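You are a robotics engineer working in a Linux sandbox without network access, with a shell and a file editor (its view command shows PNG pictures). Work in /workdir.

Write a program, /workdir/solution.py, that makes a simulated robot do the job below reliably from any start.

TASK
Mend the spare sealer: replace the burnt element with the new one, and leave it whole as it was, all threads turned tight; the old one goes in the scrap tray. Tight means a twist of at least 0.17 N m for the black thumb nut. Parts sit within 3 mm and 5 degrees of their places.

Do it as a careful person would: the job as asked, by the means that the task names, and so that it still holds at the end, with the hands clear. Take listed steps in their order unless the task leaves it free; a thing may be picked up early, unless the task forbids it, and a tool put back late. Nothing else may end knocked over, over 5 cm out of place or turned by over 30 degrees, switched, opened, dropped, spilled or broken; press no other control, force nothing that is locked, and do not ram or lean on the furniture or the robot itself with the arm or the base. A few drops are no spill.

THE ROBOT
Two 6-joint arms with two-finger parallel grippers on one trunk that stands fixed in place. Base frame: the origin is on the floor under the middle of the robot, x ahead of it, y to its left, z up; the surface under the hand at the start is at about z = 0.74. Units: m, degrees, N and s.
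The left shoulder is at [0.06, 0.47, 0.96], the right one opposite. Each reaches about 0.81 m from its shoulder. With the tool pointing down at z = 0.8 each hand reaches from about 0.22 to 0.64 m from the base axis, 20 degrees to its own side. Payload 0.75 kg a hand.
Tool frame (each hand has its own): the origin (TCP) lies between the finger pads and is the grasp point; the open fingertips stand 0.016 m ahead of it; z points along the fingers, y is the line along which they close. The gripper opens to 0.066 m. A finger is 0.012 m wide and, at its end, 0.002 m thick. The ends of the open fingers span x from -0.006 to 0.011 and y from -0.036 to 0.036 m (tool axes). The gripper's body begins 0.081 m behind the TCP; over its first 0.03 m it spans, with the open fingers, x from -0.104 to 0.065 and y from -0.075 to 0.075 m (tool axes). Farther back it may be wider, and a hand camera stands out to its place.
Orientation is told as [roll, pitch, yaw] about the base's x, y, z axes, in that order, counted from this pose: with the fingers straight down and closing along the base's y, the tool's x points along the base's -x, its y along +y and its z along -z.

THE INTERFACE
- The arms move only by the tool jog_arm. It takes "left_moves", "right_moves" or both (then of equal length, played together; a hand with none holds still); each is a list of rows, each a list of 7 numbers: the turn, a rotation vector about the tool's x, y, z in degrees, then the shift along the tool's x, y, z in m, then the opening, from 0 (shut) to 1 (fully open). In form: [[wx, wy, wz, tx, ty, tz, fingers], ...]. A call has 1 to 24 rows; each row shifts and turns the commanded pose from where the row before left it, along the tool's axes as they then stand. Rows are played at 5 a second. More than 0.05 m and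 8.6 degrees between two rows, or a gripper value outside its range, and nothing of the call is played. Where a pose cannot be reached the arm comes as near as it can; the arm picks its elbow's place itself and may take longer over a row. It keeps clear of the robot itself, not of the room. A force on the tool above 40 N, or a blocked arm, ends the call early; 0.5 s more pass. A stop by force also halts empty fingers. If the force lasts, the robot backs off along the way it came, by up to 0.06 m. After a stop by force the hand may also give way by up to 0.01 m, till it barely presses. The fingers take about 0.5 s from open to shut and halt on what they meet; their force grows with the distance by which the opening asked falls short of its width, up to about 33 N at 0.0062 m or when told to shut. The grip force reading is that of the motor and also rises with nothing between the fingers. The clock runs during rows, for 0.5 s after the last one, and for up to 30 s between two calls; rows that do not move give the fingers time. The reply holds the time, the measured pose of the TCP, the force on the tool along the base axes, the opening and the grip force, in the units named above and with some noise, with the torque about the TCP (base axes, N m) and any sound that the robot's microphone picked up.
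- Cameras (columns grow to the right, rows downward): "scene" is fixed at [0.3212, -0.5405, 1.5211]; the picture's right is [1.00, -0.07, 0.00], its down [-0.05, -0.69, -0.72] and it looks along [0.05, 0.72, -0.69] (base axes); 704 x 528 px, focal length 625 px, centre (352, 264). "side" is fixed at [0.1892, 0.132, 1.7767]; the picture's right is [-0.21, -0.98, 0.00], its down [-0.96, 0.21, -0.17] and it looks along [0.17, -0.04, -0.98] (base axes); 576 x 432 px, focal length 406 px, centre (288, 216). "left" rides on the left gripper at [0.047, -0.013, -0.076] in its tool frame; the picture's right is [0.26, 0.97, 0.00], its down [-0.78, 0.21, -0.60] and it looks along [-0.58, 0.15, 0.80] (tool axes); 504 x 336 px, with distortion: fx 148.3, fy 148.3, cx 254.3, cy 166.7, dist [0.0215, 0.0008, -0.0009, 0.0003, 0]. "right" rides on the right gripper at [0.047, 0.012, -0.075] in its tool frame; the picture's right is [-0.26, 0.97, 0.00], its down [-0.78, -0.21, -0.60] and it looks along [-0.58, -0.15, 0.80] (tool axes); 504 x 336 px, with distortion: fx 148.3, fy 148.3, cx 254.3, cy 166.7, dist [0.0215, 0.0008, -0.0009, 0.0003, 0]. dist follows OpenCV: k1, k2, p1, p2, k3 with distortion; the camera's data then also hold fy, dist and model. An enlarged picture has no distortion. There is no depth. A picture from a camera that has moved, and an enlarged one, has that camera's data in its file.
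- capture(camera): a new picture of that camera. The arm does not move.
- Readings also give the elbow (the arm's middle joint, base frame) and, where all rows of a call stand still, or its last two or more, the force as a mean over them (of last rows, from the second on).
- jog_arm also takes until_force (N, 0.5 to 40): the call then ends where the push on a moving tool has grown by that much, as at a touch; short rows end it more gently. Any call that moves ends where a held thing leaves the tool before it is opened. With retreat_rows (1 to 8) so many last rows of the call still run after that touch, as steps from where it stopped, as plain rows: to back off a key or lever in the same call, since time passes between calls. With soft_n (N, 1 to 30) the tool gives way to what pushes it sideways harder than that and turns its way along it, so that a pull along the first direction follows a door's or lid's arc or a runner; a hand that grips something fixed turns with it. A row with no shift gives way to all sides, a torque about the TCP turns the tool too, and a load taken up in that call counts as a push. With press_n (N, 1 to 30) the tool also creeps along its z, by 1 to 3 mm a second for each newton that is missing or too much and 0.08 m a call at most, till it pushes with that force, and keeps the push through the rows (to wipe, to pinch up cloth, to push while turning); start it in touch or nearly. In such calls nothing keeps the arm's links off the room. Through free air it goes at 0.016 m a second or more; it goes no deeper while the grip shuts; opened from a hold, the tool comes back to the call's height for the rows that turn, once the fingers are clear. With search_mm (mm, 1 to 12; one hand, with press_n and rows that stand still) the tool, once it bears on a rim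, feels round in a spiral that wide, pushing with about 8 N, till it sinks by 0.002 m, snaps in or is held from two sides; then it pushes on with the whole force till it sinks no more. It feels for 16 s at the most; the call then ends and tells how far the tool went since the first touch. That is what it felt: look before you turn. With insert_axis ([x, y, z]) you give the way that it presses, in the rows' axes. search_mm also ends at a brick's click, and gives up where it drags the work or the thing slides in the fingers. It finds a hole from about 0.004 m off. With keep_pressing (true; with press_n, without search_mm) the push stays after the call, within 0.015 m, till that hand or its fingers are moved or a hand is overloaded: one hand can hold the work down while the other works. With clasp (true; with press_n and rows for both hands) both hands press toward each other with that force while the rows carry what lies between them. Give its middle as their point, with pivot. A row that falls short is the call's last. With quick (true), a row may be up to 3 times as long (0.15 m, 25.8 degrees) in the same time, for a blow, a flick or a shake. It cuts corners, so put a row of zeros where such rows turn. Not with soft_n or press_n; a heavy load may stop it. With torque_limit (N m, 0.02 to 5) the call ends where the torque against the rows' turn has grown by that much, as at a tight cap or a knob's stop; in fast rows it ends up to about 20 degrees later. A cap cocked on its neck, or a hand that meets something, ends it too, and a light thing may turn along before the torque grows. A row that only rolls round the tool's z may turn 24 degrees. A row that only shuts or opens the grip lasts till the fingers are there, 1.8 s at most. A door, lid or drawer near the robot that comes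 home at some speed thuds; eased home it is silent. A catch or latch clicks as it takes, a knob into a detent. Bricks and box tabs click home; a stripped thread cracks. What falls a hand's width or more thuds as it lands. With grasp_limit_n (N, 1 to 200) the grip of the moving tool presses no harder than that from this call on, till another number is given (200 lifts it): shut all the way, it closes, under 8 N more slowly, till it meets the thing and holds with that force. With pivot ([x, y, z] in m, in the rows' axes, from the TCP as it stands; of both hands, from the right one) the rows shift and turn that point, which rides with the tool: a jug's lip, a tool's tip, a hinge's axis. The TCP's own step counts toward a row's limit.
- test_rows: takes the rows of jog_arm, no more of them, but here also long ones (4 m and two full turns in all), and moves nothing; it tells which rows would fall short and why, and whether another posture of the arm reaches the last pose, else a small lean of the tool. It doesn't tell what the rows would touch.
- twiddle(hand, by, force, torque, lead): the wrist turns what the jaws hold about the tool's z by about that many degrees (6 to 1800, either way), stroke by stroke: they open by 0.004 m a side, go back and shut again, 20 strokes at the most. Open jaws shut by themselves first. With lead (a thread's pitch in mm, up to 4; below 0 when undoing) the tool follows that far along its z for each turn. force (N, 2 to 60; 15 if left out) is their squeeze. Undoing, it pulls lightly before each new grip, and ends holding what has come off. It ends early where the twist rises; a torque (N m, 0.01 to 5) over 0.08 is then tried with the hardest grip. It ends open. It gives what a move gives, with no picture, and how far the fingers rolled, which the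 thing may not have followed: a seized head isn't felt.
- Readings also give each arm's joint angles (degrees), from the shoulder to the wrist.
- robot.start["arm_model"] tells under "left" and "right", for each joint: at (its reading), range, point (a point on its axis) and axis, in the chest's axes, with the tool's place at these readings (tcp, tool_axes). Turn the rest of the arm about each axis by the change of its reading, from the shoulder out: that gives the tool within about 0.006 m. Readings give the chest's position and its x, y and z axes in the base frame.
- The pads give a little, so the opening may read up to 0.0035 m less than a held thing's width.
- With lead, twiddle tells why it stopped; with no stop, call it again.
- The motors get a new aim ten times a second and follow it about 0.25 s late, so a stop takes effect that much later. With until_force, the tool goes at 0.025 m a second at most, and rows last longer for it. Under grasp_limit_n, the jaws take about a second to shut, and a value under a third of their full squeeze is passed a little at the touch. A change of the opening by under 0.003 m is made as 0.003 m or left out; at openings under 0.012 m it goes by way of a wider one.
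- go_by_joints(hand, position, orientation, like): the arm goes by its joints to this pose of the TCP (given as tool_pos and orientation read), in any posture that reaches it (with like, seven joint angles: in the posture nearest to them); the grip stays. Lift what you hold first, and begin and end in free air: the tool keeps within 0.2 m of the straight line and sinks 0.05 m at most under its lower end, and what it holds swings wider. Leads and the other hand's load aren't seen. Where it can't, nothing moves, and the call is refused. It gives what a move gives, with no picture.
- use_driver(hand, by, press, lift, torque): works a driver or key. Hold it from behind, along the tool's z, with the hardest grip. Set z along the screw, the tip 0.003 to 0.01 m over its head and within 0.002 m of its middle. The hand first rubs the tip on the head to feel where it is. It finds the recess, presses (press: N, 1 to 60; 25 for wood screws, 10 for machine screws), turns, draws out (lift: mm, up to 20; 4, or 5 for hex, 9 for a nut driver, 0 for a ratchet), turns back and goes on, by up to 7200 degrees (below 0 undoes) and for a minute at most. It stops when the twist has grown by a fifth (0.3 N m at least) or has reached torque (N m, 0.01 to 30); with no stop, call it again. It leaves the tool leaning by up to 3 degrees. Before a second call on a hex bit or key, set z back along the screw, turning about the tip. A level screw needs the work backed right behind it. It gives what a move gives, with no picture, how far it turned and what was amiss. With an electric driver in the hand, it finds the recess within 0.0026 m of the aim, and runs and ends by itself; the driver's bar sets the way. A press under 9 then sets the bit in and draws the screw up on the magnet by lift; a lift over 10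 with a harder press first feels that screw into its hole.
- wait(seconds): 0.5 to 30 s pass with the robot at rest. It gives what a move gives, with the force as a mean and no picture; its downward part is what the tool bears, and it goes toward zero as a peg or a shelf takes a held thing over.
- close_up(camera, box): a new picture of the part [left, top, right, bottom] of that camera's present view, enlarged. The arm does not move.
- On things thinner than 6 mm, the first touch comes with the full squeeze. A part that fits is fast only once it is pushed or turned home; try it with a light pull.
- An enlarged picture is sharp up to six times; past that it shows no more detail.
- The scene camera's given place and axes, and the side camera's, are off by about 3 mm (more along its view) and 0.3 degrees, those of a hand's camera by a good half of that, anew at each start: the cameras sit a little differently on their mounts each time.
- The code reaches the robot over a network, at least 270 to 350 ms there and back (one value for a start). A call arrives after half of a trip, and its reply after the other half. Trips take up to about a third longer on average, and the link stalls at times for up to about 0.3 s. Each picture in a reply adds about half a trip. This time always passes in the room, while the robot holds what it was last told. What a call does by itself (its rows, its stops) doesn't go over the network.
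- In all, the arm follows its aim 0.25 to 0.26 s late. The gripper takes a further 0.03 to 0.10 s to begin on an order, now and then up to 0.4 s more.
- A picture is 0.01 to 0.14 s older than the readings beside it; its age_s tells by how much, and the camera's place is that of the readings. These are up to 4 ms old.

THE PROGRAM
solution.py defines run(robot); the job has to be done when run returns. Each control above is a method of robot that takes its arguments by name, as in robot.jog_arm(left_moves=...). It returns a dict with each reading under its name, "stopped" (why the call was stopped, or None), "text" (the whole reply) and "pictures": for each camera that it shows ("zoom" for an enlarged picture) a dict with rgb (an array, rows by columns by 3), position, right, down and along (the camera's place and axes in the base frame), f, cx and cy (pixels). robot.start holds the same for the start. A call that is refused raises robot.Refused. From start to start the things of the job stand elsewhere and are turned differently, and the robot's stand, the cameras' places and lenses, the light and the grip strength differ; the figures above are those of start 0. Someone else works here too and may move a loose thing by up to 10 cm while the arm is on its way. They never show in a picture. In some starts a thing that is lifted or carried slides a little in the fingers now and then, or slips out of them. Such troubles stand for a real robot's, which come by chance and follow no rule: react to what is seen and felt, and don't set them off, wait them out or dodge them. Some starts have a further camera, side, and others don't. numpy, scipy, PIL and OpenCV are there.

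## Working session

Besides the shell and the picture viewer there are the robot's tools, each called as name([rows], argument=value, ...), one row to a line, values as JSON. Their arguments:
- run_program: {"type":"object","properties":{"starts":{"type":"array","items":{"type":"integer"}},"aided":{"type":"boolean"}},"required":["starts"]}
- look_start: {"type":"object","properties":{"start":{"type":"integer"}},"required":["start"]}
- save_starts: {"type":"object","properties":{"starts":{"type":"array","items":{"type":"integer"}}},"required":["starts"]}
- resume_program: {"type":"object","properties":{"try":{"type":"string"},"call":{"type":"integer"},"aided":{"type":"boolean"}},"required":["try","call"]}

Start 0 reads:
time_s: 0.0
left_tool_pos: [0.3333, 0.2524, 1.0593]
left_orientation: [0.8, 0.8, -0.2]
left_contact_force: [0.8, -0.3, 0.1]
left_wrist_torque: [0.03, 0.01, 0.0]
left_grip_width: 0.066
left_grasp_force: 0.0
left_joint angles: [38.6, -1.2, 0.0, 91.6, 0.0, 90.8, 38.4]
left_elbow: [0.1023, 0.4371, 1.2609]
right_tool_pos: [0.3476, -0.0496, 0.9696]
right_orientation: [-1.2, 0.8, 0.4]
right_contact_force: [0.4, 0.1, -0.2]
right_wrist_torque: [0.02, -0.01, -0.01]
right_grip_width: 0.066
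right_grasp_force: 0.1
right_joint angles: [55.6, 33.3, 0.0, 58.4, 0.0, 89.7, 55.2]
right_elbow: [0.1809, -0.2931, 1.1779]
chest position: [0.0, -0.0001, 0.9601]
chest axes: [[1.0, 0.0, 0.0], [0.0, 1.0, 0.0], [0.0, 0.0, 1.0]]
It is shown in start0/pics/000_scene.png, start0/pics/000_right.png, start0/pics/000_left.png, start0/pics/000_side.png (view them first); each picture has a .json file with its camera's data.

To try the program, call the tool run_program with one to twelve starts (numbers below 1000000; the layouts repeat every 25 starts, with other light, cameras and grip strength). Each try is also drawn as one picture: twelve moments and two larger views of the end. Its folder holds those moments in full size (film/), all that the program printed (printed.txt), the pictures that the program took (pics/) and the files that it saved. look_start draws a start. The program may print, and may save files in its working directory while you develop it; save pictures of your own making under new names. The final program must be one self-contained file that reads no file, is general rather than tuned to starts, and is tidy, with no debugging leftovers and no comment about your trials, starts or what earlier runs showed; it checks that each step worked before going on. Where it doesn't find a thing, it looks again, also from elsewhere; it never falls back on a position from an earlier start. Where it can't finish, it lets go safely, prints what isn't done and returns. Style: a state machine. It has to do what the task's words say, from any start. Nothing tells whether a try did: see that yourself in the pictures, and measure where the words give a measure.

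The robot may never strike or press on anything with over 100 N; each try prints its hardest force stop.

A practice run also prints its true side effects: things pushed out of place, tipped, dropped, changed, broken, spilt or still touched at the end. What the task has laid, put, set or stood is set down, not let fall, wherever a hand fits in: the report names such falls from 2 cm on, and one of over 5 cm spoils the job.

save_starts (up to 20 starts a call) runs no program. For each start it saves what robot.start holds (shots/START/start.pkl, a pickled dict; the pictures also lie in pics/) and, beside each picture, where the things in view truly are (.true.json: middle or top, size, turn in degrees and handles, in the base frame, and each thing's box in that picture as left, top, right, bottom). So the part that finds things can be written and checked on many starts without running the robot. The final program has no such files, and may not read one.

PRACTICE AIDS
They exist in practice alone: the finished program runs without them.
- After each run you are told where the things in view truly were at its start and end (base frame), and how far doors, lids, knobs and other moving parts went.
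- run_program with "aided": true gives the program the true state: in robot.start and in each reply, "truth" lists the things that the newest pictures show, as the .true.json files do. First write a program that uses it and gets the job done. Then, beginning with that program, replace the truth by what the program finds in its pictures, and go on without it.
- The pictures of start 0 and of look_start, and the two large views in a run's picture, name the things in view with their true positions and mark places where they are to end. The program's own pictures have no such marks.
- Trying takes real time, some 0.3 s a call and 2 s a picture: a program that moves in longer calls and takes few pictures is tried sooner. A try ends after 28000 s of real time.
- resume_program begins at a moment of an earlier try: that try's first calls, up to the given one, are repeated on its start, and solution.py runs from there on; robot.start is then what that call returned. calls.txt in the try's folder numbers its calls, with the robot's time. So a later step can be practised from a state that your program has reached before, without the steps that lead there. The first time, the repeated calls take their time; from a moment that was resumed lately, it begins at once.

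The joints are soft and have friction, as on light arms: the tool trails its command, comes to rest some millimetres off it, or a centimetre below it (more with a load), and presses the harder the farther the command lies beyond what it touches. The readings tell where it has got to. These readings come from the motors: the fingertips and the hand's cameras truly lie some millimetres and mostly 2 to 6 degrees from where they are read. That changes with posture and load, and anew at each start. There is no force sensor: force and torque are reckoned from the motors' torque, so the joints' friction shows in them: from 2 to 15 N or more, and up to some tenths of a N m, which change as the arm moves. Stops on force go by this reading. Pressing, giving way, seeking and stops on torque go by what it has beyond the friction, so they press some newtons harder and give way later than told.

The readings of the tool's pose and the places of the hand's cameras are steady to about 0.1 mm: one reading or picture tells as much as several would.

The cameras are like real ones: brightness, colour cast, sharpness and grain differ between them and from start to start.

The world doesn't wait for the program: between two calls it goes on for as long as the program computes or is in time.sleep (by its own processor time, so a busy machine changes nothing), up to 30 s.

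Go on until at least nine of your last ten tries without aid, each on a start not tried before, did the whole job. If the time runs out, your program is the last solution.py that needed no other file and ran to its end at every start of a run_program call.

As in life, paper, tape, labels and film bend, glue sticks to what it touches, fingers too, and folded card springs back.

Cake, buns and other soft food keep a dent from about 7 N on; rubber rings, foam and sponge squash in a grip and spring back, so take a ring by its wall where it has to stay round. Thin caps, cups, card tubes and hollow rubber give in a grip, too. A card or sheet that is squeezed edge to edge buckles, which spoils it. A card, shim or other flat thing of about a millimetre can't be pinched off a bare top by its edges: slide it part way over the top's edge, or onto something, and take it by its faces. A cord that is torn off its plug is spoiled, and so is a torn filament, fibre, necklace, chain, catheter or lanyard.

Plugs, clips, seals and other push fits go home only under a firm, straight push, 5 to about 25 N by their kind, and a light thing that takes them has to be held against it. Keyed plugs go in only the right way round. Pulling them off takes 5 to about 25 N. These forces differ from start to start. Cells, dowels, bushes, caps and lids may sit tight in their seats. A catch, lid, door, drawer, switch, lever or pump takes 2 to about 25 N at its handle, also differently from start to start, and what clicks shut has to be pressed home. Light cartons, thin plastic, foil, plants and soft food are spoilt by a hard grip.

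```bash
cd /workdir; ls -laR . | head -60; cat start0/pics/*.json; nproc; free -g; python3 -V; pip list 2>/dev/null
```

```text
.:
total 16
drwxr-xr-x  4 agent agent 4096 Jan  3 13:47 .
drwxr-xr-x 22 root  root  4096 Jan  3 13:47 ..
drwxr-xr-x  2 agent agent 4096 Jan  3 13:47 pics
drwxr-xr-x  3 agent agent 4096 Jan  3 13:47 start0

./pics:
total 8
drwxr-xr-x 2 agent agent 4096 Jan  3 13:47 .
drwxr-xr-x 4 agent agent 4096 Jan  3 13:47 ..

./start0:
total 12
drwxr-xr-x 3 agent agent 4096 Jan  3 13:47 .
drwxr-xr-x 4 agent agent 4096 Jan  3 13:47 ..
drwxr-xr-x 2 agent agent 4096 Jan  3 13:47 pics

./start0/pics:
total 1344
drwxr-xr-x 2 agent agent   4096 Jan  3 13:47 .
drwxr-xr-x 3 agent agent   4096 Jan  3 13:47 ..
-rw-r--r-- 1 agent agent    275 Jan  1  1970 000_left.json
-rw-r--r-- 1 agent agent 222831 Jan  1  1970 000_left.png
-rw-r--r-- 1 agent agent    276 Jan  1  1970 000_right.json
-rw-r--r-- 1 agent agent 255364 Jan  1  1970 000_right.png
-rw-r--r-- 1 agent agent    199 Jan  1  1970 000_scene.json
-rw-r--r-- 1 agent agent 476427 Jan  1  1970 000_scene.png
-rw-r--r-- 1 agent agent    197 Jan  1  1970 000_side.json
-rw-r--r-- 1 agent agent 387188 Jan  1  1970 000_side.png
{"position": [0.2862, 0.2389, 1.1346], "right": [-0.2535, 0.9672, 0.0175], "down": [0.7847, 0.195, 0.5884], "along": [0.5657, 0.1629, -0.8084], "f": 148.3, "cx": 254.3, "cy": 166.7, "fy": 148.3, "dist": [0.0215, 0.0008, -0.0009, 0.0003, 0], "model": "radial", "age_s": 0.094}{"position": [0.301, -0.0357, 1.0456], "right": [0.2481, 0.9685, -0.0219], "down": [0.7853, -0.1878, 0.59], "along": [0.5672, -0.1636, -0.8071], "f": 148.3, "cx": 254.3, "cy": 166.7, "fy": 148.3, "dist": [0.0215, 0.0008, -0.0009, 0.0003, 0], "model": "radial", "age_s": 0.087}{"position": [0.3212, -0.5405, 1.5211], "right": [0.9975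, -0.0709, 0.0], "down": [-0.0492, -0.6917, -0.7205], "along": [0.0511, 0.7187, -0.6935], "f": 624.8, "cx": 352.0, "cy": 264.0, "age_s": 0.093}{"position": [0.1892, 0.132, 1.7767], "right": [-0.2136, -0.9769, 0.0], "down": [-0.9623, 0.2104, -0.1724], "along": [0.1684, -0.0368, -0.985], "f": 406.4, "cx": 288.0, "cy": 216.0, "age_s": 0.083}2
               total        used        free      shared  buff/cache   available
Mem:               3           0           3           0           0           3
Swap:              0           0           0
Python 3.13.15
```

View /workdir/start0/pics/000_scene.png

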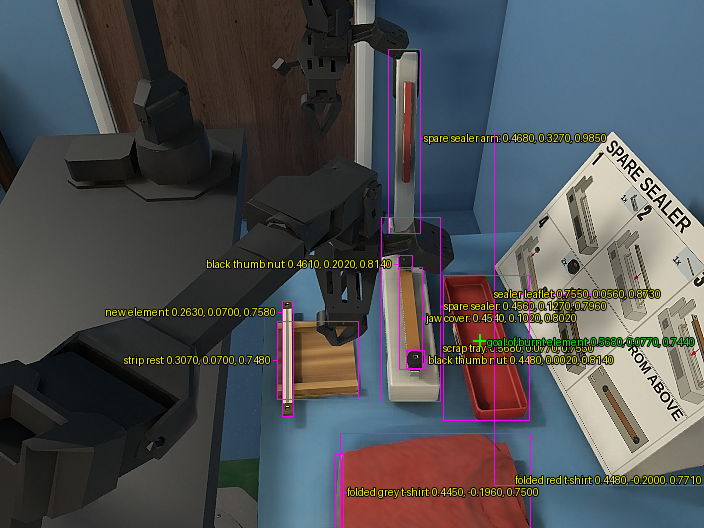

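View /workdir/start0/pics/000_right.png

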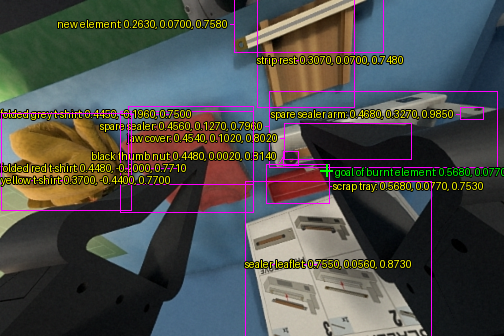

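View /workdir/start0/pics/000_left.png

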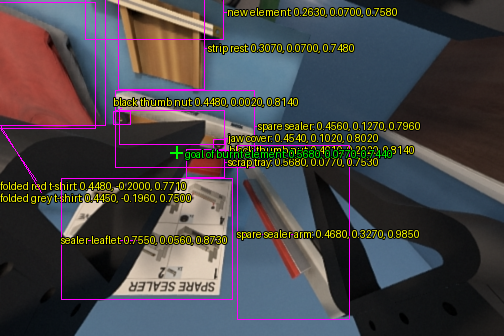

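View /workdir/start0/pics/000_side.png

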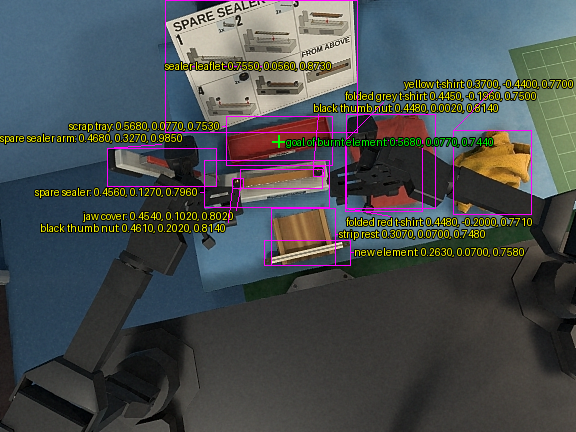

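save_starts(starts=[0,1,2,3,4,5,6,7,8,9,10,11])

```text
shots/0: start.pkl, pics/000_scene.true.json, pics/000_right.true.json, pics/000_left.true.json, pics/000_side.true.json
shots/1: start.pkl, pics/000_scene.true.json, pics/000_right.true.json, pics/000_left.true.json, pics/000_side.true.json
shots/2: start.pkl, pics/000_scene.true.json, pics/000_right.true.json, pics/000_left.true.json, pics/000_side.true.json
shots/3: start.pkl, pics/000_scene.true.json, pics/000_right.true.json, pics/000_left.true.json, pics/000_side.true.json
shots/4: start.pkl, pics/000_scene.true.json, pics/000_right.true.json, pics/000_left.true.json, pics/000_side.true.json
shots/5: start.pkl, pics/000_scene.true.json, pics/000_right.true.json, pics/000_left.true.json, pics/000_side.true.json
shots/6: start.pkl, pics/000_scene.true.json, pics/000_right.true.json, pics/000_left.true.json, pics/000_side.true.json
shots/7: start.pkl, pics/000_scene.true.json, pics/000_right.true.json, pics/000_left.true.json, pics/000_side.true.json
shots/8: start.pkl, pics/000_scene.true.json, pics/000_right.true.json, pics/000_left.true.json, pics/000_side.true.json
shots/9: start.pkl, pics/000_scene.true.json, pics/000_right.true.json, pics/000_left.true.json, pics/000_side.true.json
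shots/10: start.pkl, pics/000_scene.true.json, pics/000_right.true.json, pics/000_left.true.json, pics/000_side.true.json
shots/11: start.pkl, pics/000_scene.true.json, pics/000_right.true.json, pics/000_left.true.json, pics/000_side.true.json
```

```bash
cd /workdir; cat > solution.py <<'EOF'
import numpy as np
from PIL import Image
def run(robot):
    print({k:(v if k not in('pictures',) else list(v)) for k,v in robot.start.items()})
    for cam,box in [('scene',[480,120,704,490]),('side',[160,0,370,140]),('side',[160,0,270,80]),('side',[250,0,360,70]),('side',[180,55,280,130]),('side',[260,40,360,115]),('scene',[370,230,470,410]),('scene',[260,290,370,420]),('side',[200,140,350,220]),('side',[255,200,360,275])]:
        r=robot.close_up(camera=cam,box=box)
        print({k:(v if k!='rgb' else v.shape) for k,v in r['pictures']['zoom'].items()}, r['text'])
EOF
python3 -c "import cv2,scipy,numpy;print(cv2.__version__,scipy.__version__,numpy.__version__)"
```

```text
4.12.0 1.16.1 2.3.5
```

run_program(starts=[0], aided=true)

```text
start 0: the program ran to its end; ended at 4 s after 10 calls; force stops 0; side effects: none; picture: runs/002_start0/film.png
truly, at the start (base frame, m): spare sealer middle [0.456, 0.127, 0.796], turned -93.0 degrees; new element middle [0.263, 0.07, 0.758], turned -90.0 degrees; jaw cover middle [0.454, 0.102, 0.802], turned -93.0 degrees; black thumb nut middle [0.461, 0.202, 0.814], turned -93.0 degrees; black thumb nut middle [0.448, 0.002, 0.814], turned -93.0 degrees; scrap tray top [0.568, 0.077, 0.744], turned -90.0 degrees; spare sealer arm middle [0.468, 0.327, 0.985], turned to 115.0 degrees (shut 0.0, open 115.0); strip rest middle [0.307, 0.07, 0.748], turned -90.0 degrees; folded red t-shirt middle [0.448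, -0.2, 0.771], turned -88.0 degrees; folded grey t-shirt middle [0.445, -0.196, 0.75], turned -91.0 degrees; scrap tray middle [0.568, 0.077, 0.753], turned -90.0 degrees; sealer leaflet middle [0.755, 0.056, 0.873], turned -82.0 degrees; yellow t-shirt middle [0.37, -0.44, 0.77], its own corners (two of the hem, then the upper outer ends) [[0.292, -0.42, 0.742], [0.359, -0.468, 0.744], [0.359, -0.526, 0.741], [0.314, -0.351, 0.741]], the middle of its top edge [0.469, -0.464, 0.749], 17% lying open
truly, at the end (base frame, m): spare sealer middle [0.456, 0.127, 0.796], turned -93.0 degrees; new element middle [0.263, 0.07, 0.758], turned -90.0 degrees; jaw cover middle [0.454, 0.102, 0.802], turned -93.0 degrees; black thumb nut middle [0.461, 0.202, 0.814], turned -93.0 degrees; black thumb nut middle [0.448, 0.002, 0.814], turned -93.0 degrees; scrap tray top [0.568, 0.077, 0.744], turned -90.0 degrees; spare sealer arm middle [0.468, 0.327, 0.985], turned to 115.0 degrees (shut 0.0, open 115.0); strip rest middle [0.307, 0.07, 0.748], turned -90.0 degrees; folded red t-shirt middle [0.448, -0.2, 0.771], turned -88.0 degrees; folded grey t-shirt middle [0.445, -0.196, 0.75], turned -91.0 degrees; scrap tray middle [0.568, 0.077, 0.753], turned -90.0 degrees; sealer leaflet middle [0.755, 0.056, 0.873], turned -82.0 degrees; yellow t-shirt middle [0.37, -0.44, 0.77], its own corners (two of the hem, then the upper outer ends) [[0.292, -0.42, 0.742], [0.359, -0.468, 0.744], [0.359, -0.526, 0.741], [0.314, -0.351, 0.741]], the middle of its top edge [0.469, -0.464, 0.749], 17% lying open
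truly, parts that move: spare sealer arm turns from 0 (shut) to 115 (open) degrees: 115 at the start, 115 to 115 on the way, 115 at the end
 'rgb': (432, 576, 3)} 2.74 times; it has an f, cx and cy of its own
{'position': array([0.1892, 0.132 , 1.7767]), 'right': array([-0.2136, -0.9769,  0.    ]), 'down': array([-0.9623,  0.2104, -0.1724]), 'along': array([ 0.1684, -0.0368, -0.985 ]), 'f': 2128.2, 'cx': 670.3, 'cy': 1131.1, 'age_s': 0.071, 'rgb': (432, 576, 3)} 5.24 times; it has an f, cx and cy of its own
{'position': array([0.1892, 0.132 , 1.7767]), 'right': array([-0.2136, -0.9769,  0.    ]), 'down': array([-0.9623,  0.2104, -0.1724]), 'along': array([ 0.1684, -0.0368, -0.985 ]), 'f': 2128.2, 'cx': 199.0, 'cy': 1131.1, 'age_s': 0.07, 'rgb': (432, 576, 3)} 5.24 times; it has an f, cx and cy of its own
{'position': array([0.1892, 0.132 , 1.7767]), 'right': array([-0.2136, -0.9769,  0.    ]), 'down': array([-0.9623,  0.2104, -0.1724]), 'along': array([ 0.1684, -0.0368, -0.985 ]), 'f': 2341.0, 'cx': 622.1, 'cy': 927.4, 'age_s': 0.092, 'rgb': (432, 576, 3)} 5.76 times; it has an f, cx and cy of its own
{'position': array([0.1892, 0.132 , 1.7767]), 'right': array([-0.2136, -0.9769,  0.    ]), 'down': array([-0.9623,  0.2104, -0.1724]), 'along': array([ 0.1684, -0.0368, -0.985 ]), 'f': 2341.0, 'cx': 161.3, 'cy': 1013.8, 'age_s': 0.067, 'rgb': (432, 576, 3)} 5.76 times; it has an f, cx and cy of its own
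{'position': array([ 0.3212, -0.5405,  1.5211]), 'right': array([ 0.9975, -0.0709,  0.    ]), 'down': array([-0.0492, -0.6917, -0.7205]), 'along': array([ 0.0511,  0.7187, -0.6935]), 'f': 1832.8, 'cx': 152.5, 'cy': 99.7, 'age_s': 0.099, 'rgb': (528, 704, 3)} 2.93 times; it has an f, cx and cy of its own
{'position': array([ 0.3212, -0.5405,  1.5211]), 'right': array([ 0.9975, -0.0709,  0.    ]), 'down': array([-0.0492, -0.6917, -0.7205]), 'along': array([ 0.0511,  0.7187, -0.6935]), 'f': 2537.7, 'cx': 502.3, 'cy': -105.6, 'age_s': 0.075, 'rgb': (528, 704, 3)} 4.06 times; it has an f, cx and cy of its own
{'position': array([0.1892, 0.132 , 1.7767]), 'right': array([-0.2136, -0.9769,  0.    ]), 'down': array([-0.9623,  0.2104, -0.1724]), 'along': array([ 0.1684, -0.0368, -0.985 ]), 'f': 1560.7, 'cx': 337.9, 'cy': 354.2, 'age_s': 0.074, 'rgb': (432, 576, 3)} 3.84 times; it has an f, cx and cy of its own
{'position': array([0.1892, 0.132 , 1.7767]), 'right': array([-0.2136, -0.9769,  0.    ]), 'down': array([-0.9623,  0.2104, -0.1724]), 'along': array([ 0.1684, -0.0368, -0.985 ]), 'f': 2229.5, 'cx': 181.0, 'cy': 98.1, 'age_s': 0.062, 'rgb': (432, 576, 3)} 5.49 times; it has an f, cx and cy of its own
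```

```bash
cd /workdir; ls -R runs/002_start0 | head -50; head -c 9000 runs/002_start0/printed.txt; cat runs/002_start0/calls.txt; echo; cat shots/0/pics/000_scene.true.json
```

```text
runs/002_start0:
calls.txt
film
film.png
pics
printed.txt
solution.py

runs/002_start0/film:
00_0s.png
01_0s.png
02_0s.png
03_0s.png
04_0s.png
05_0s.png
06_4s.png
07_4s.png
08_4s.png
09_4s.png
10_4s.png
11_4s.png

runs/002_start0/pics:
000_left.json
000_left.png
000_right.json
000_right.png
000_scene.json
000_scene.png
000_side.json
000_side.png
001_zoom.json
001_zoom.png
002_zoom.json
002_zoom.png
003_zoom.json
003_zoom.png
004_zoom.json
004_zoom.png
005_zoom.json
005_zoom.png
006_zoom.json
006_zoom.png
007_zoom.json
007_zoom.png
008_zoom.json
008_zoom.png
009_zoom.json
009_zoom.png
010_zoom.json
{'stopped': None, 'text': 'time_s: 0.0\nleft_tool_pos: [0.3333, 0.2524, 1.0593]\nleft_orientation: [0.8, 0.8, -0.2]\nleft_contact_force: [0.8, -0.3, 0.1]\nleft_wrist_torque: [0.03, 0.01, 0.0]\nleft_grip_width: 0.066\nleft_grasp_force: 0.0\nleft_joint angles: [38.6, -1.2, 0.0, 91.6, 0.0, 90.8, 38.4]\nleft_elbow: [0.1023, 0.4371, 1.2609]\nright_tool_pos: [0.3476, -0.0496, 0.9696]\nright_orientation: [-1.2, 0.8, 0.4]\nright_contact_force: [0.4, 0.1, -0.2]\nright_wrist_torque: [0.02, -0.01, -0.01]\nright_grip_width: 0.066\nright_grasp_force: 0.1\nright_joint angles: [55.6, 33.3, 0.0, 58.4, 0.0, 89.7, 55.2]\nright_elbow: [0.1809, -0.2931, 1.1779]\nchest position: [0.0, -0.0001, 0.9601]\nchest axes: [[1.0, 0.0, 0.0], [0.0, 1.0, 0.0], [0.0, 0.0, 1.0]]', 'time_s': 0.0, 'left_tool_pos': [0.3333, 0.2524, 1.0593], 'left_orientation': [0.8, 0.8, -0.2], 'left_contact_force': [0.8, -0.3, 0.1], 'left_wrist_torque': [0.03, 0.01, 0.0], 'left_grip_width': 0.066, 'left_grasp_force': 0.0, 'left_joint angles': [38.6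, -1.2, 0.0, 91.6, 0.0, 90.8, 38.4], 'left_elbow': [0.1023, 0.4371, 1.2609], 'right_tool_pos': [0.3476, -0.0496, 0.9696], 'right_orientation': [-1.2, 0.8, 0.4], 'right_contact_force': [0.4, 0.1, -0.2], 'right_wrist_torque': [0.02, -0.01, -0.01], 'right_grip_width': 0.066, 'right_grasp_force': 0.1, 'right_joint angles': [55.6, 33.3, 0.0, 58.4, 0.0, 89.7, 55.2], 'right_elbow': [0.1809, -0.2931, 1.1779], 'chest position': [0.0, -0.0001, 0.9601], 'chest axes': [[1.0, 0.0, 0.0], [0.0, 1.0, 0.0], [0.0, 0.0, 1.0]], 'truth': [{'name': 'spare sealer', 'centre': [0.456, 0.127, 0.796], 'size': [0.3, 0.072, 0.112], 'yaw': -93.0, 'tilt': 0, 'foot_top_z': [0.74, 0.852]}, {'name': 'new element', 'centre': [0.263, 0.07, 0.758], 'size': [0.218, 0.014, 0.005], 'yaw': -90.0, 'tilt': 0, 'foot_top_z': [0.756, 0.761]}, {'name': 'jaw cover', 'centre': [0.454, 0.102, 0.802], 'size': [0.218, 0.02, 0.009], 'yaw': -93.0, 'tilt': 0, 'foot_top_z': [0.797, 0.807]}, {'name': 'black thumb nut', 'centre': [0.461, 0.202, 0.814], 'size': [0.025, 0.024, 0.014], 'yaw': -93.0, 'tilt': 0, 'foot_top_z': [0.807, 0.821]}, {'name': 'black thumb nut', 'centre': [0.448, 0.002, 0.814], 'size': [0.025, 0.024, 0.014], 'yaw': -93.0, 'tilt': 0, 'foot_top_z': [0.807, 0.821]}, {'name': 'scrap tray', 'top': [0.568, 0.077, 0.744], 'size': [0.264, 0.069], 'yaw': -90.0}, {'name': 'spare sealer arm', 'centre': [0.468, 0.327, 0.985], 'handles': [[0.471, 0.379, 1.059]], 'moves': 'turns', 'axis': [-1.0, 0.06, 0.0], 'pivot': [0.464, 0.261, 0.84], 'now': 115.0, 'shut_open': [0.0, 115.0]}, {'name': 'strip rest', 'centre': [0.307, 0.07, 0.748], 'size': [0.14, 0.12, 0.016], 'yaw': -90.0, 'tilt': 0, 'foot_top_z': [0.74, 0.756]}, {'name': 'folded red t-shirt', 'centre': [0.448, -0.2, 0.771], 'size': [0.215, 0.244, 0.021], 'yaw': -88.0,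 'tilt': 0, 'foot_top_z': [0.761, 0.781]}, {'name': 'folded grey t-shirt', 'centre': [0.445, -0.196, 0.75], 'size': [0.215, 0.244, 0.021], 'yaw': -91.0, 'tilt': 0, 'foot_top_z': [0.738, 0.762]}, {'name': 'scrap tray', 'centre': [0.568, 0.077, 0.753], 'size': [0.27, 0.075, 0.026], 'yaw': -90.0, 'tilt': 0, 'foot_top_z': [0.74, 0.766]}, {'name': 'sealer leaflet', 'centre': [0.755, 0.056, 0.873], 'size': [0.42, 0.193, 0.265], 'yaw': -82.0, 'tilt': 0, 'foot_top_z': [0.74, 1.005]}, {'name': 'yellow t-shirt', 'centre': [0.37, -0.44, 0.77], 'corners': [[0.361, -0.546, 0.752], [0.483, -0.475, 0.746], [0.37, -0.34, 0.749], [0.276, -0.345, 0.755]], 'top_z': 0.828, 'own_corners': [[0.292, -0.42, 0.742], [0.359, -0.468, 0.744], [0.359, -0.526, 0.741], [0.314, -0.351, 0.741]], 'lies_open': 0.17, 'neck': [0.469, -0.464, 0.749]}], 'pictures': ['scene', 'right', 'left', 'side'], 'arm_model': {'left': {'at': [38.56, -1.18, 0.01, 91.56, -0.05, 90.78, 38.35], 'range': [[-175.0, 175.0], [-104.0, 70.0], [0.0, 0.0], [2.0, 178.0], [-175.0, 175.0], [-105.0, 126.0], [-175.0, 175.0]], 'point': [[0.06, 0.47, -0.0481], [0.06, 0.47, 0.0], [0.06, 0.47, 0.0], [0.1017, 0.4368, 0.3012], [0.2581, 0.3121, 0.2999], [0.3363, 0.2498, 0.2992], [0.3347, 0.2512, 0.1945]], 'axis': [[0.0, 0.0, -1.0], [0.6233, 0.782, 0.0], [0.0, 0.0, 0.0], [0.6233, 0.782, 0.0], [-0.782, 0.6233, 0.0065], [0.6233, 0.782, 0.0008], [0.0153, -0.0132, 0.9998]], 'slides': [False, False, False, False, False, False, False], 'tcp': [0.3333, 0.2524, 0.0995], 'tool_axes': [[-0.9999, 0.0027, 0.0145], [0.0029, 0.9999, 0.0131], [-0.0145, 0.0132, -0.9998]]}, 'right': {'at': [55.65, 33.27, 0.01, 58.45, 0.01, 89.7, 55.18], 'range': [[-175.0, 175.0], [-104.0, 70.0], [0.0, 0.0], [2.0, 178.0], [-175.0, 175.0], [-105.0, 126.0], [-175.0, 175.0]], 'point':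 [[0.06, -0.47, -0.048], [0.06, -0.47, 0.0], [0.06, -0.47, 0.0], [0.181, -0.293, 0.2182], [0.2938, -0.128, 0.2122], [0.3502, -0.0455, 0.2091], [0.3487, -0.0476, 0.1044]], 'axis': [[0.0, 0.0, 1.0], [-0.8256, 0.5643, 0.0], [0.0, 0.0, 0.0], [-0.8256, 0.5643, 0.0], [0.564, 0.8252, -0.03], [-0.8256, 0.5643, 0.0002], [-0.0141, -0.0203, -0.9997]], 'slides': [False, False, False, False, False, False, False], 'tcp': [0.3474, -0.0495, 0.0095], 'tool_axes': [[-0.9999, -0.0073, 0.0134], [-0.0076, 0.9998, -0.0202], [-0.0133, -0.0203, -0.9997]]}}}
{'position': array([ 0.3212, -0.5405,  1.5211]), 'right': array([ 0.9975, -0.0709,  0.    ]), 'down': array([-0.0492, -0.6917, -0.7205]), 'along': array([ 0.0511,  0.7187, -0.6935]), 'f': 891.6, 'cx': 201.7, 'cy': 205.5, 'age_s': 0.084, 'rgb': (528, 704, 3)} 1.43 times; it has an f, cx and cy of its own
{'position': array([0.1892, 0.132 , 1.7767]), 'right': array([-0.2136, -0.9769,  0.    ]), 'down': array([-0.9623,  0.2104, -0.1724]), 'along': array([ 0.1684, -0.0368, -0.985 ]), 'f': 1114.8, 'cx': 351.1, 'cy': 592.5, 'age_s': 0.072, 'rgb': (432, 576, 3)} 2.74 times; it has an f, cx and cy of its own
{'position': array([0.1892, 0.132 , 1.7767]), 'right': array([-0.2136, -0.9769,  0.    ]), 'down': array([-0.9623,  0.2104, -0.1724]), 'along': array([ 0.1684, -0.0368, -0.985 ]), 'f': 2128.2, 'cx': 670.3, 'cy': 1131.1, 'age_s': 0.071, 'rgb': (432, 576, 3)} 5.24 times; it has an f, cx and cy of its own
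{'position': array([0.1892, 0.132 , 1.7767]), 'right': array([-0.2136, -0.9769,  0.    ]), 'down': array([-0.9623,  0.2104, -0.1724]), 'along': array([ 0.1684, -0.0368, -0.985 ]), 'f': 2128.2, 'cx': 199.0, 'cy': 1131.1, 'age_s': 0.07, 'rgb': (432, 576, 3)} 5.24 times; it has an f, cx and cy of its own
{'position': array([0.1892, 0.132 , 1.7767]), 'right': array([-0.2136, -0.9769,  0.    ]), 'down': array([-0.9623,  0.2104, -0.1724]), 'along': array([ 0.1684, -0.0368, -0.985 ]), 'f': 2341.0, 'cx': 622.1, 'cy': 927.4, 'age_s': 0.092, 'rgb': (432, 576, 3)} 5.76 times; it has an f, cx and cy of its own
{'position': array([0.1892, 0.132 , 1.7767]), 'right': array([-0.2136, -0.9769,  0.    ]), 'down': array([-0.9623,  0.2104, -0.1724]), 'along': array([ 0.1684, -0.0368, -0.985 ]), 'f': 2341.0, 'cx': 161.3, 'cy': 1013.8, 'age_s': 0.067, 'rgb': (432, 576, 3)} 5.76 times; it has an f, cx and cy of its own
{'position': array([ 0.3212, -0.5405,  1.5211]), 'right': array([ 0.9975, -0.0709,  0.    ]), 'down': array([-0.0492, -0.6917, -0.7205]), 'along': array([ 0.0511,  0.7187, -0.6935]), 'f': 1832.8, 'cx': 152.5, 'cy': 99.7, 'age_s': 0.099, 'rgb': (528, 704, 3)} 2.93 times; it has an f, cx and cy of its own
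{'position': array([ 0.3212, -0.5405,  1.5211]), 'right': array([ 0.9975, -0.0709,  0.    ]), 'down': array([-0.0492, -0.6917, -0.7205]), 'along': array([ 0.0511,  0.7187, -0.6935]), 'f': 2537.7, 'cx': 502.3, 'cy': -105.6, 'age_s': 0.075, 'rgb': (528, 704, 3)} 4.06 times; it has an f, cx and cy of its own
{'position': array([0.1892, 0.132 , 1.7767]), 'right': array([-0.2136, -0.9769,  0.    ]), 'down': array([-0.9623,  0.2104, -0.1724]), 'along': array([ 0.1684, -0.0368, -0.985 ]), 'f': 1560.7, 'cx': 337.9, 'cy': 354.2, 'age_s': 0.074, 'rgb': (432, 576, 3)} 3.84 times; it has an f, cx and cy of its own
{'position': array([0.1892, 0.132 , 1.7767]), 'right': array([-0.2136, -0.9769,  0.    ]), 'down': array([-0.9623,  0.2104, -0.1724]), 'along': array([ 0.1684, -0.0368, -0.985 ]), 'f': 2229.5, 'cx': 181.0, 'cy': 98.1, 'age_s': 0.062, 'rgb': (432, 576, 3)} 5.49 times; it has an f, cx and cy of its own
1 0.2 s close_up
2 0.6 s close_up
3 1.1 s close_up
4 1.5 s close_up
5 1.9 s close_up
6 2.3 s close_up
7 2.8 s close_up
8 3.2 s close_up
9 3.6 s close_up
10 4.1 s close_up

{"time_s": 0.0, "things": [{"name": "spare sealer", "centre": [0.456, 0.127, 0.796], "size": [0.3, 0.072, 0.112], "yaw": -93.0, "tilt": 0, "foot_top_z": [0.74, 0.852], "box": [381, 217, 440, 401]}, {"name": "new element", "centre": [0.263, 0.07, 0.758], "size": [0.218, 0.014, 0.005], "yaw": -90.0, "tilt": 0, "foot_top_z": [0.756, 0.761], "box": [282, 301, 293, 416]}, {"name": "jaw cover", "centre": [0.454, 0.102, 0.802], "size": [0.218, 0.02, 0.009], "yaw": -93.0, "tilt": 0, "foot_top_z": [0.797, 0.807], "box": [399, 267, 422, 369]}, {"name": "black thumb nut", "centre": [0.461, 0.202, 0.814], "size": [0.025, 0.024, 0.014], "yaw": -93.0, "tilt": 0, "foot_top_z": [0.807, 0.821], "box": [398, 255, 412, 269]},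 {"name": "black thumb nut", "centre": [0.448, 0.002, 0.814], "size": [0.025, 0.024, 0.014], "yaw": -93.0, "tilt": 0, "foot_top_z": [0.807, 0.821], "box": [406, 350, 424, 368]}, {"name": "scrap tray", "top": [0.568, 0.077, 0.744], "size": [0.264, 0.069], "yaw": -90.0}, {"name": "spare sealer arm", "centre": [0.468, 0.327, 0.985], "handles": [[0.471, 0.379, 1.059]], "moves": "turns", "axis": [-1.0, 0.06, 0.0], "pivot": [0.464, 0.261, 0.84], "now": 115.0, "shut_open": [0.0, 115.0], "box": [388, 49, 420, 233]}, {"name": "strip rest", "centre": [0.307, 0.07, 0.748], "size": [0.14, 0.12, 0.016], "yaw": -90.0, "tilt": 0, "foot_top_z": [0.74, 0.756], "box": [277, 321, 358, 399]}, {"name": "folded red t-shirt", "centre": [0.448, -0.2, 0.771], "size": [0.215, 0.244, 0.021], "yaw": -88.0, "tilt": 0, "foot_top_z": [0.761, 0.781], "box": [340, 433, 530, 528]}, {"name": "folded grey t-shirt", "centre": [0.445, -0.196, 0.75], "size": [0.215, 0.244, 0.021], "yaw": -91.0, "tilt": 0, "foot_top_z": [0.738, 0.762], "box": [335, 454, 343, 528]}, {"name": "scrap tray", "centre": [0.568, 0.077, 0.753], "size": [0.27, 0.075, 0.026], "yaw": -90.0, "tilt": 0, "foot_top_z": [0.74, 0.766], "box": [443, 275, 529, 420]}, {"name": "sealer leaflet", "centre": [0.755, 0.056, 0.873], "size": [0.42, 0.193, 0.265], "yaw": -82.0, "tilt": 0, "foot_top_z": [0.74, 1.005], "box": [494, 131, 704, 485]}, {"name": "yellow t-shirt", "centre": [0.37, -0.44, 0.77], "corners": [[0.361, -0.546, 0.752], [0.483, -0.475, 0.746], [0.37, -0.34, 0.749], [0.276, -0.345, 0.755]], "top_z": 0.828, "own_corners": [[0.292, -0.42, 0.742], [0.359, -0.468, 0.744], [0.359, -0.526, 0.741], [0.314, -0.351, 0.741]], "lies_open": 0.17, "neck": [0.469, -0.464, 0.749]}]}
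```

View /workdir/runs/002_start0/pics/002_zoom.png

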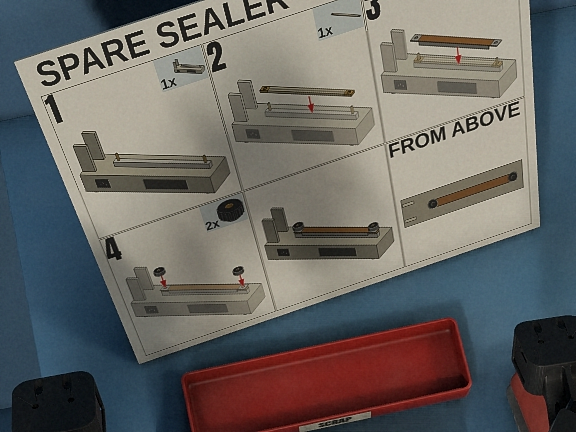

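```bash
cd /workdir; cat > mont.py <<'EOF'
import sys
from PIL import Image
def mont(files,out,cols=2,scale=1.0):
    ims=[Image.open(f).convert('RGB') if isinstance(f,str) else Image.fromarray(f) for f in files]
    ims=[i.resize((int(i.width*scale),int(i.height*scale)),Image.LANCZOS) for i in ims]
    w=max(i.width for i in ims);h=max(i.height for i in ims)
    rows=(len(ims)+cols-1)//cols
    M=Image.new('RGB',(w*cols,h*rows))
    for k,i in enumerate(ims): M.paste(i,((k%cols)*w,(k//cols)*h))
    M.save(out)
if __name__=='__main__':
    mont(sys.argv[4:],sys.argv[1],int(sys.argv[2]),float(sys.argv[3]))
EOF
P=runs/002_start0/pics; python3 mont.py /tmp/a.png 2 1.3 $P/00[3-6]_zoom.png; python3 mont.py /tmp/b.png 2 1.1 $P/00[7-9]_zoom.png $P/010_zoom.png
```

```text
(no output)
```

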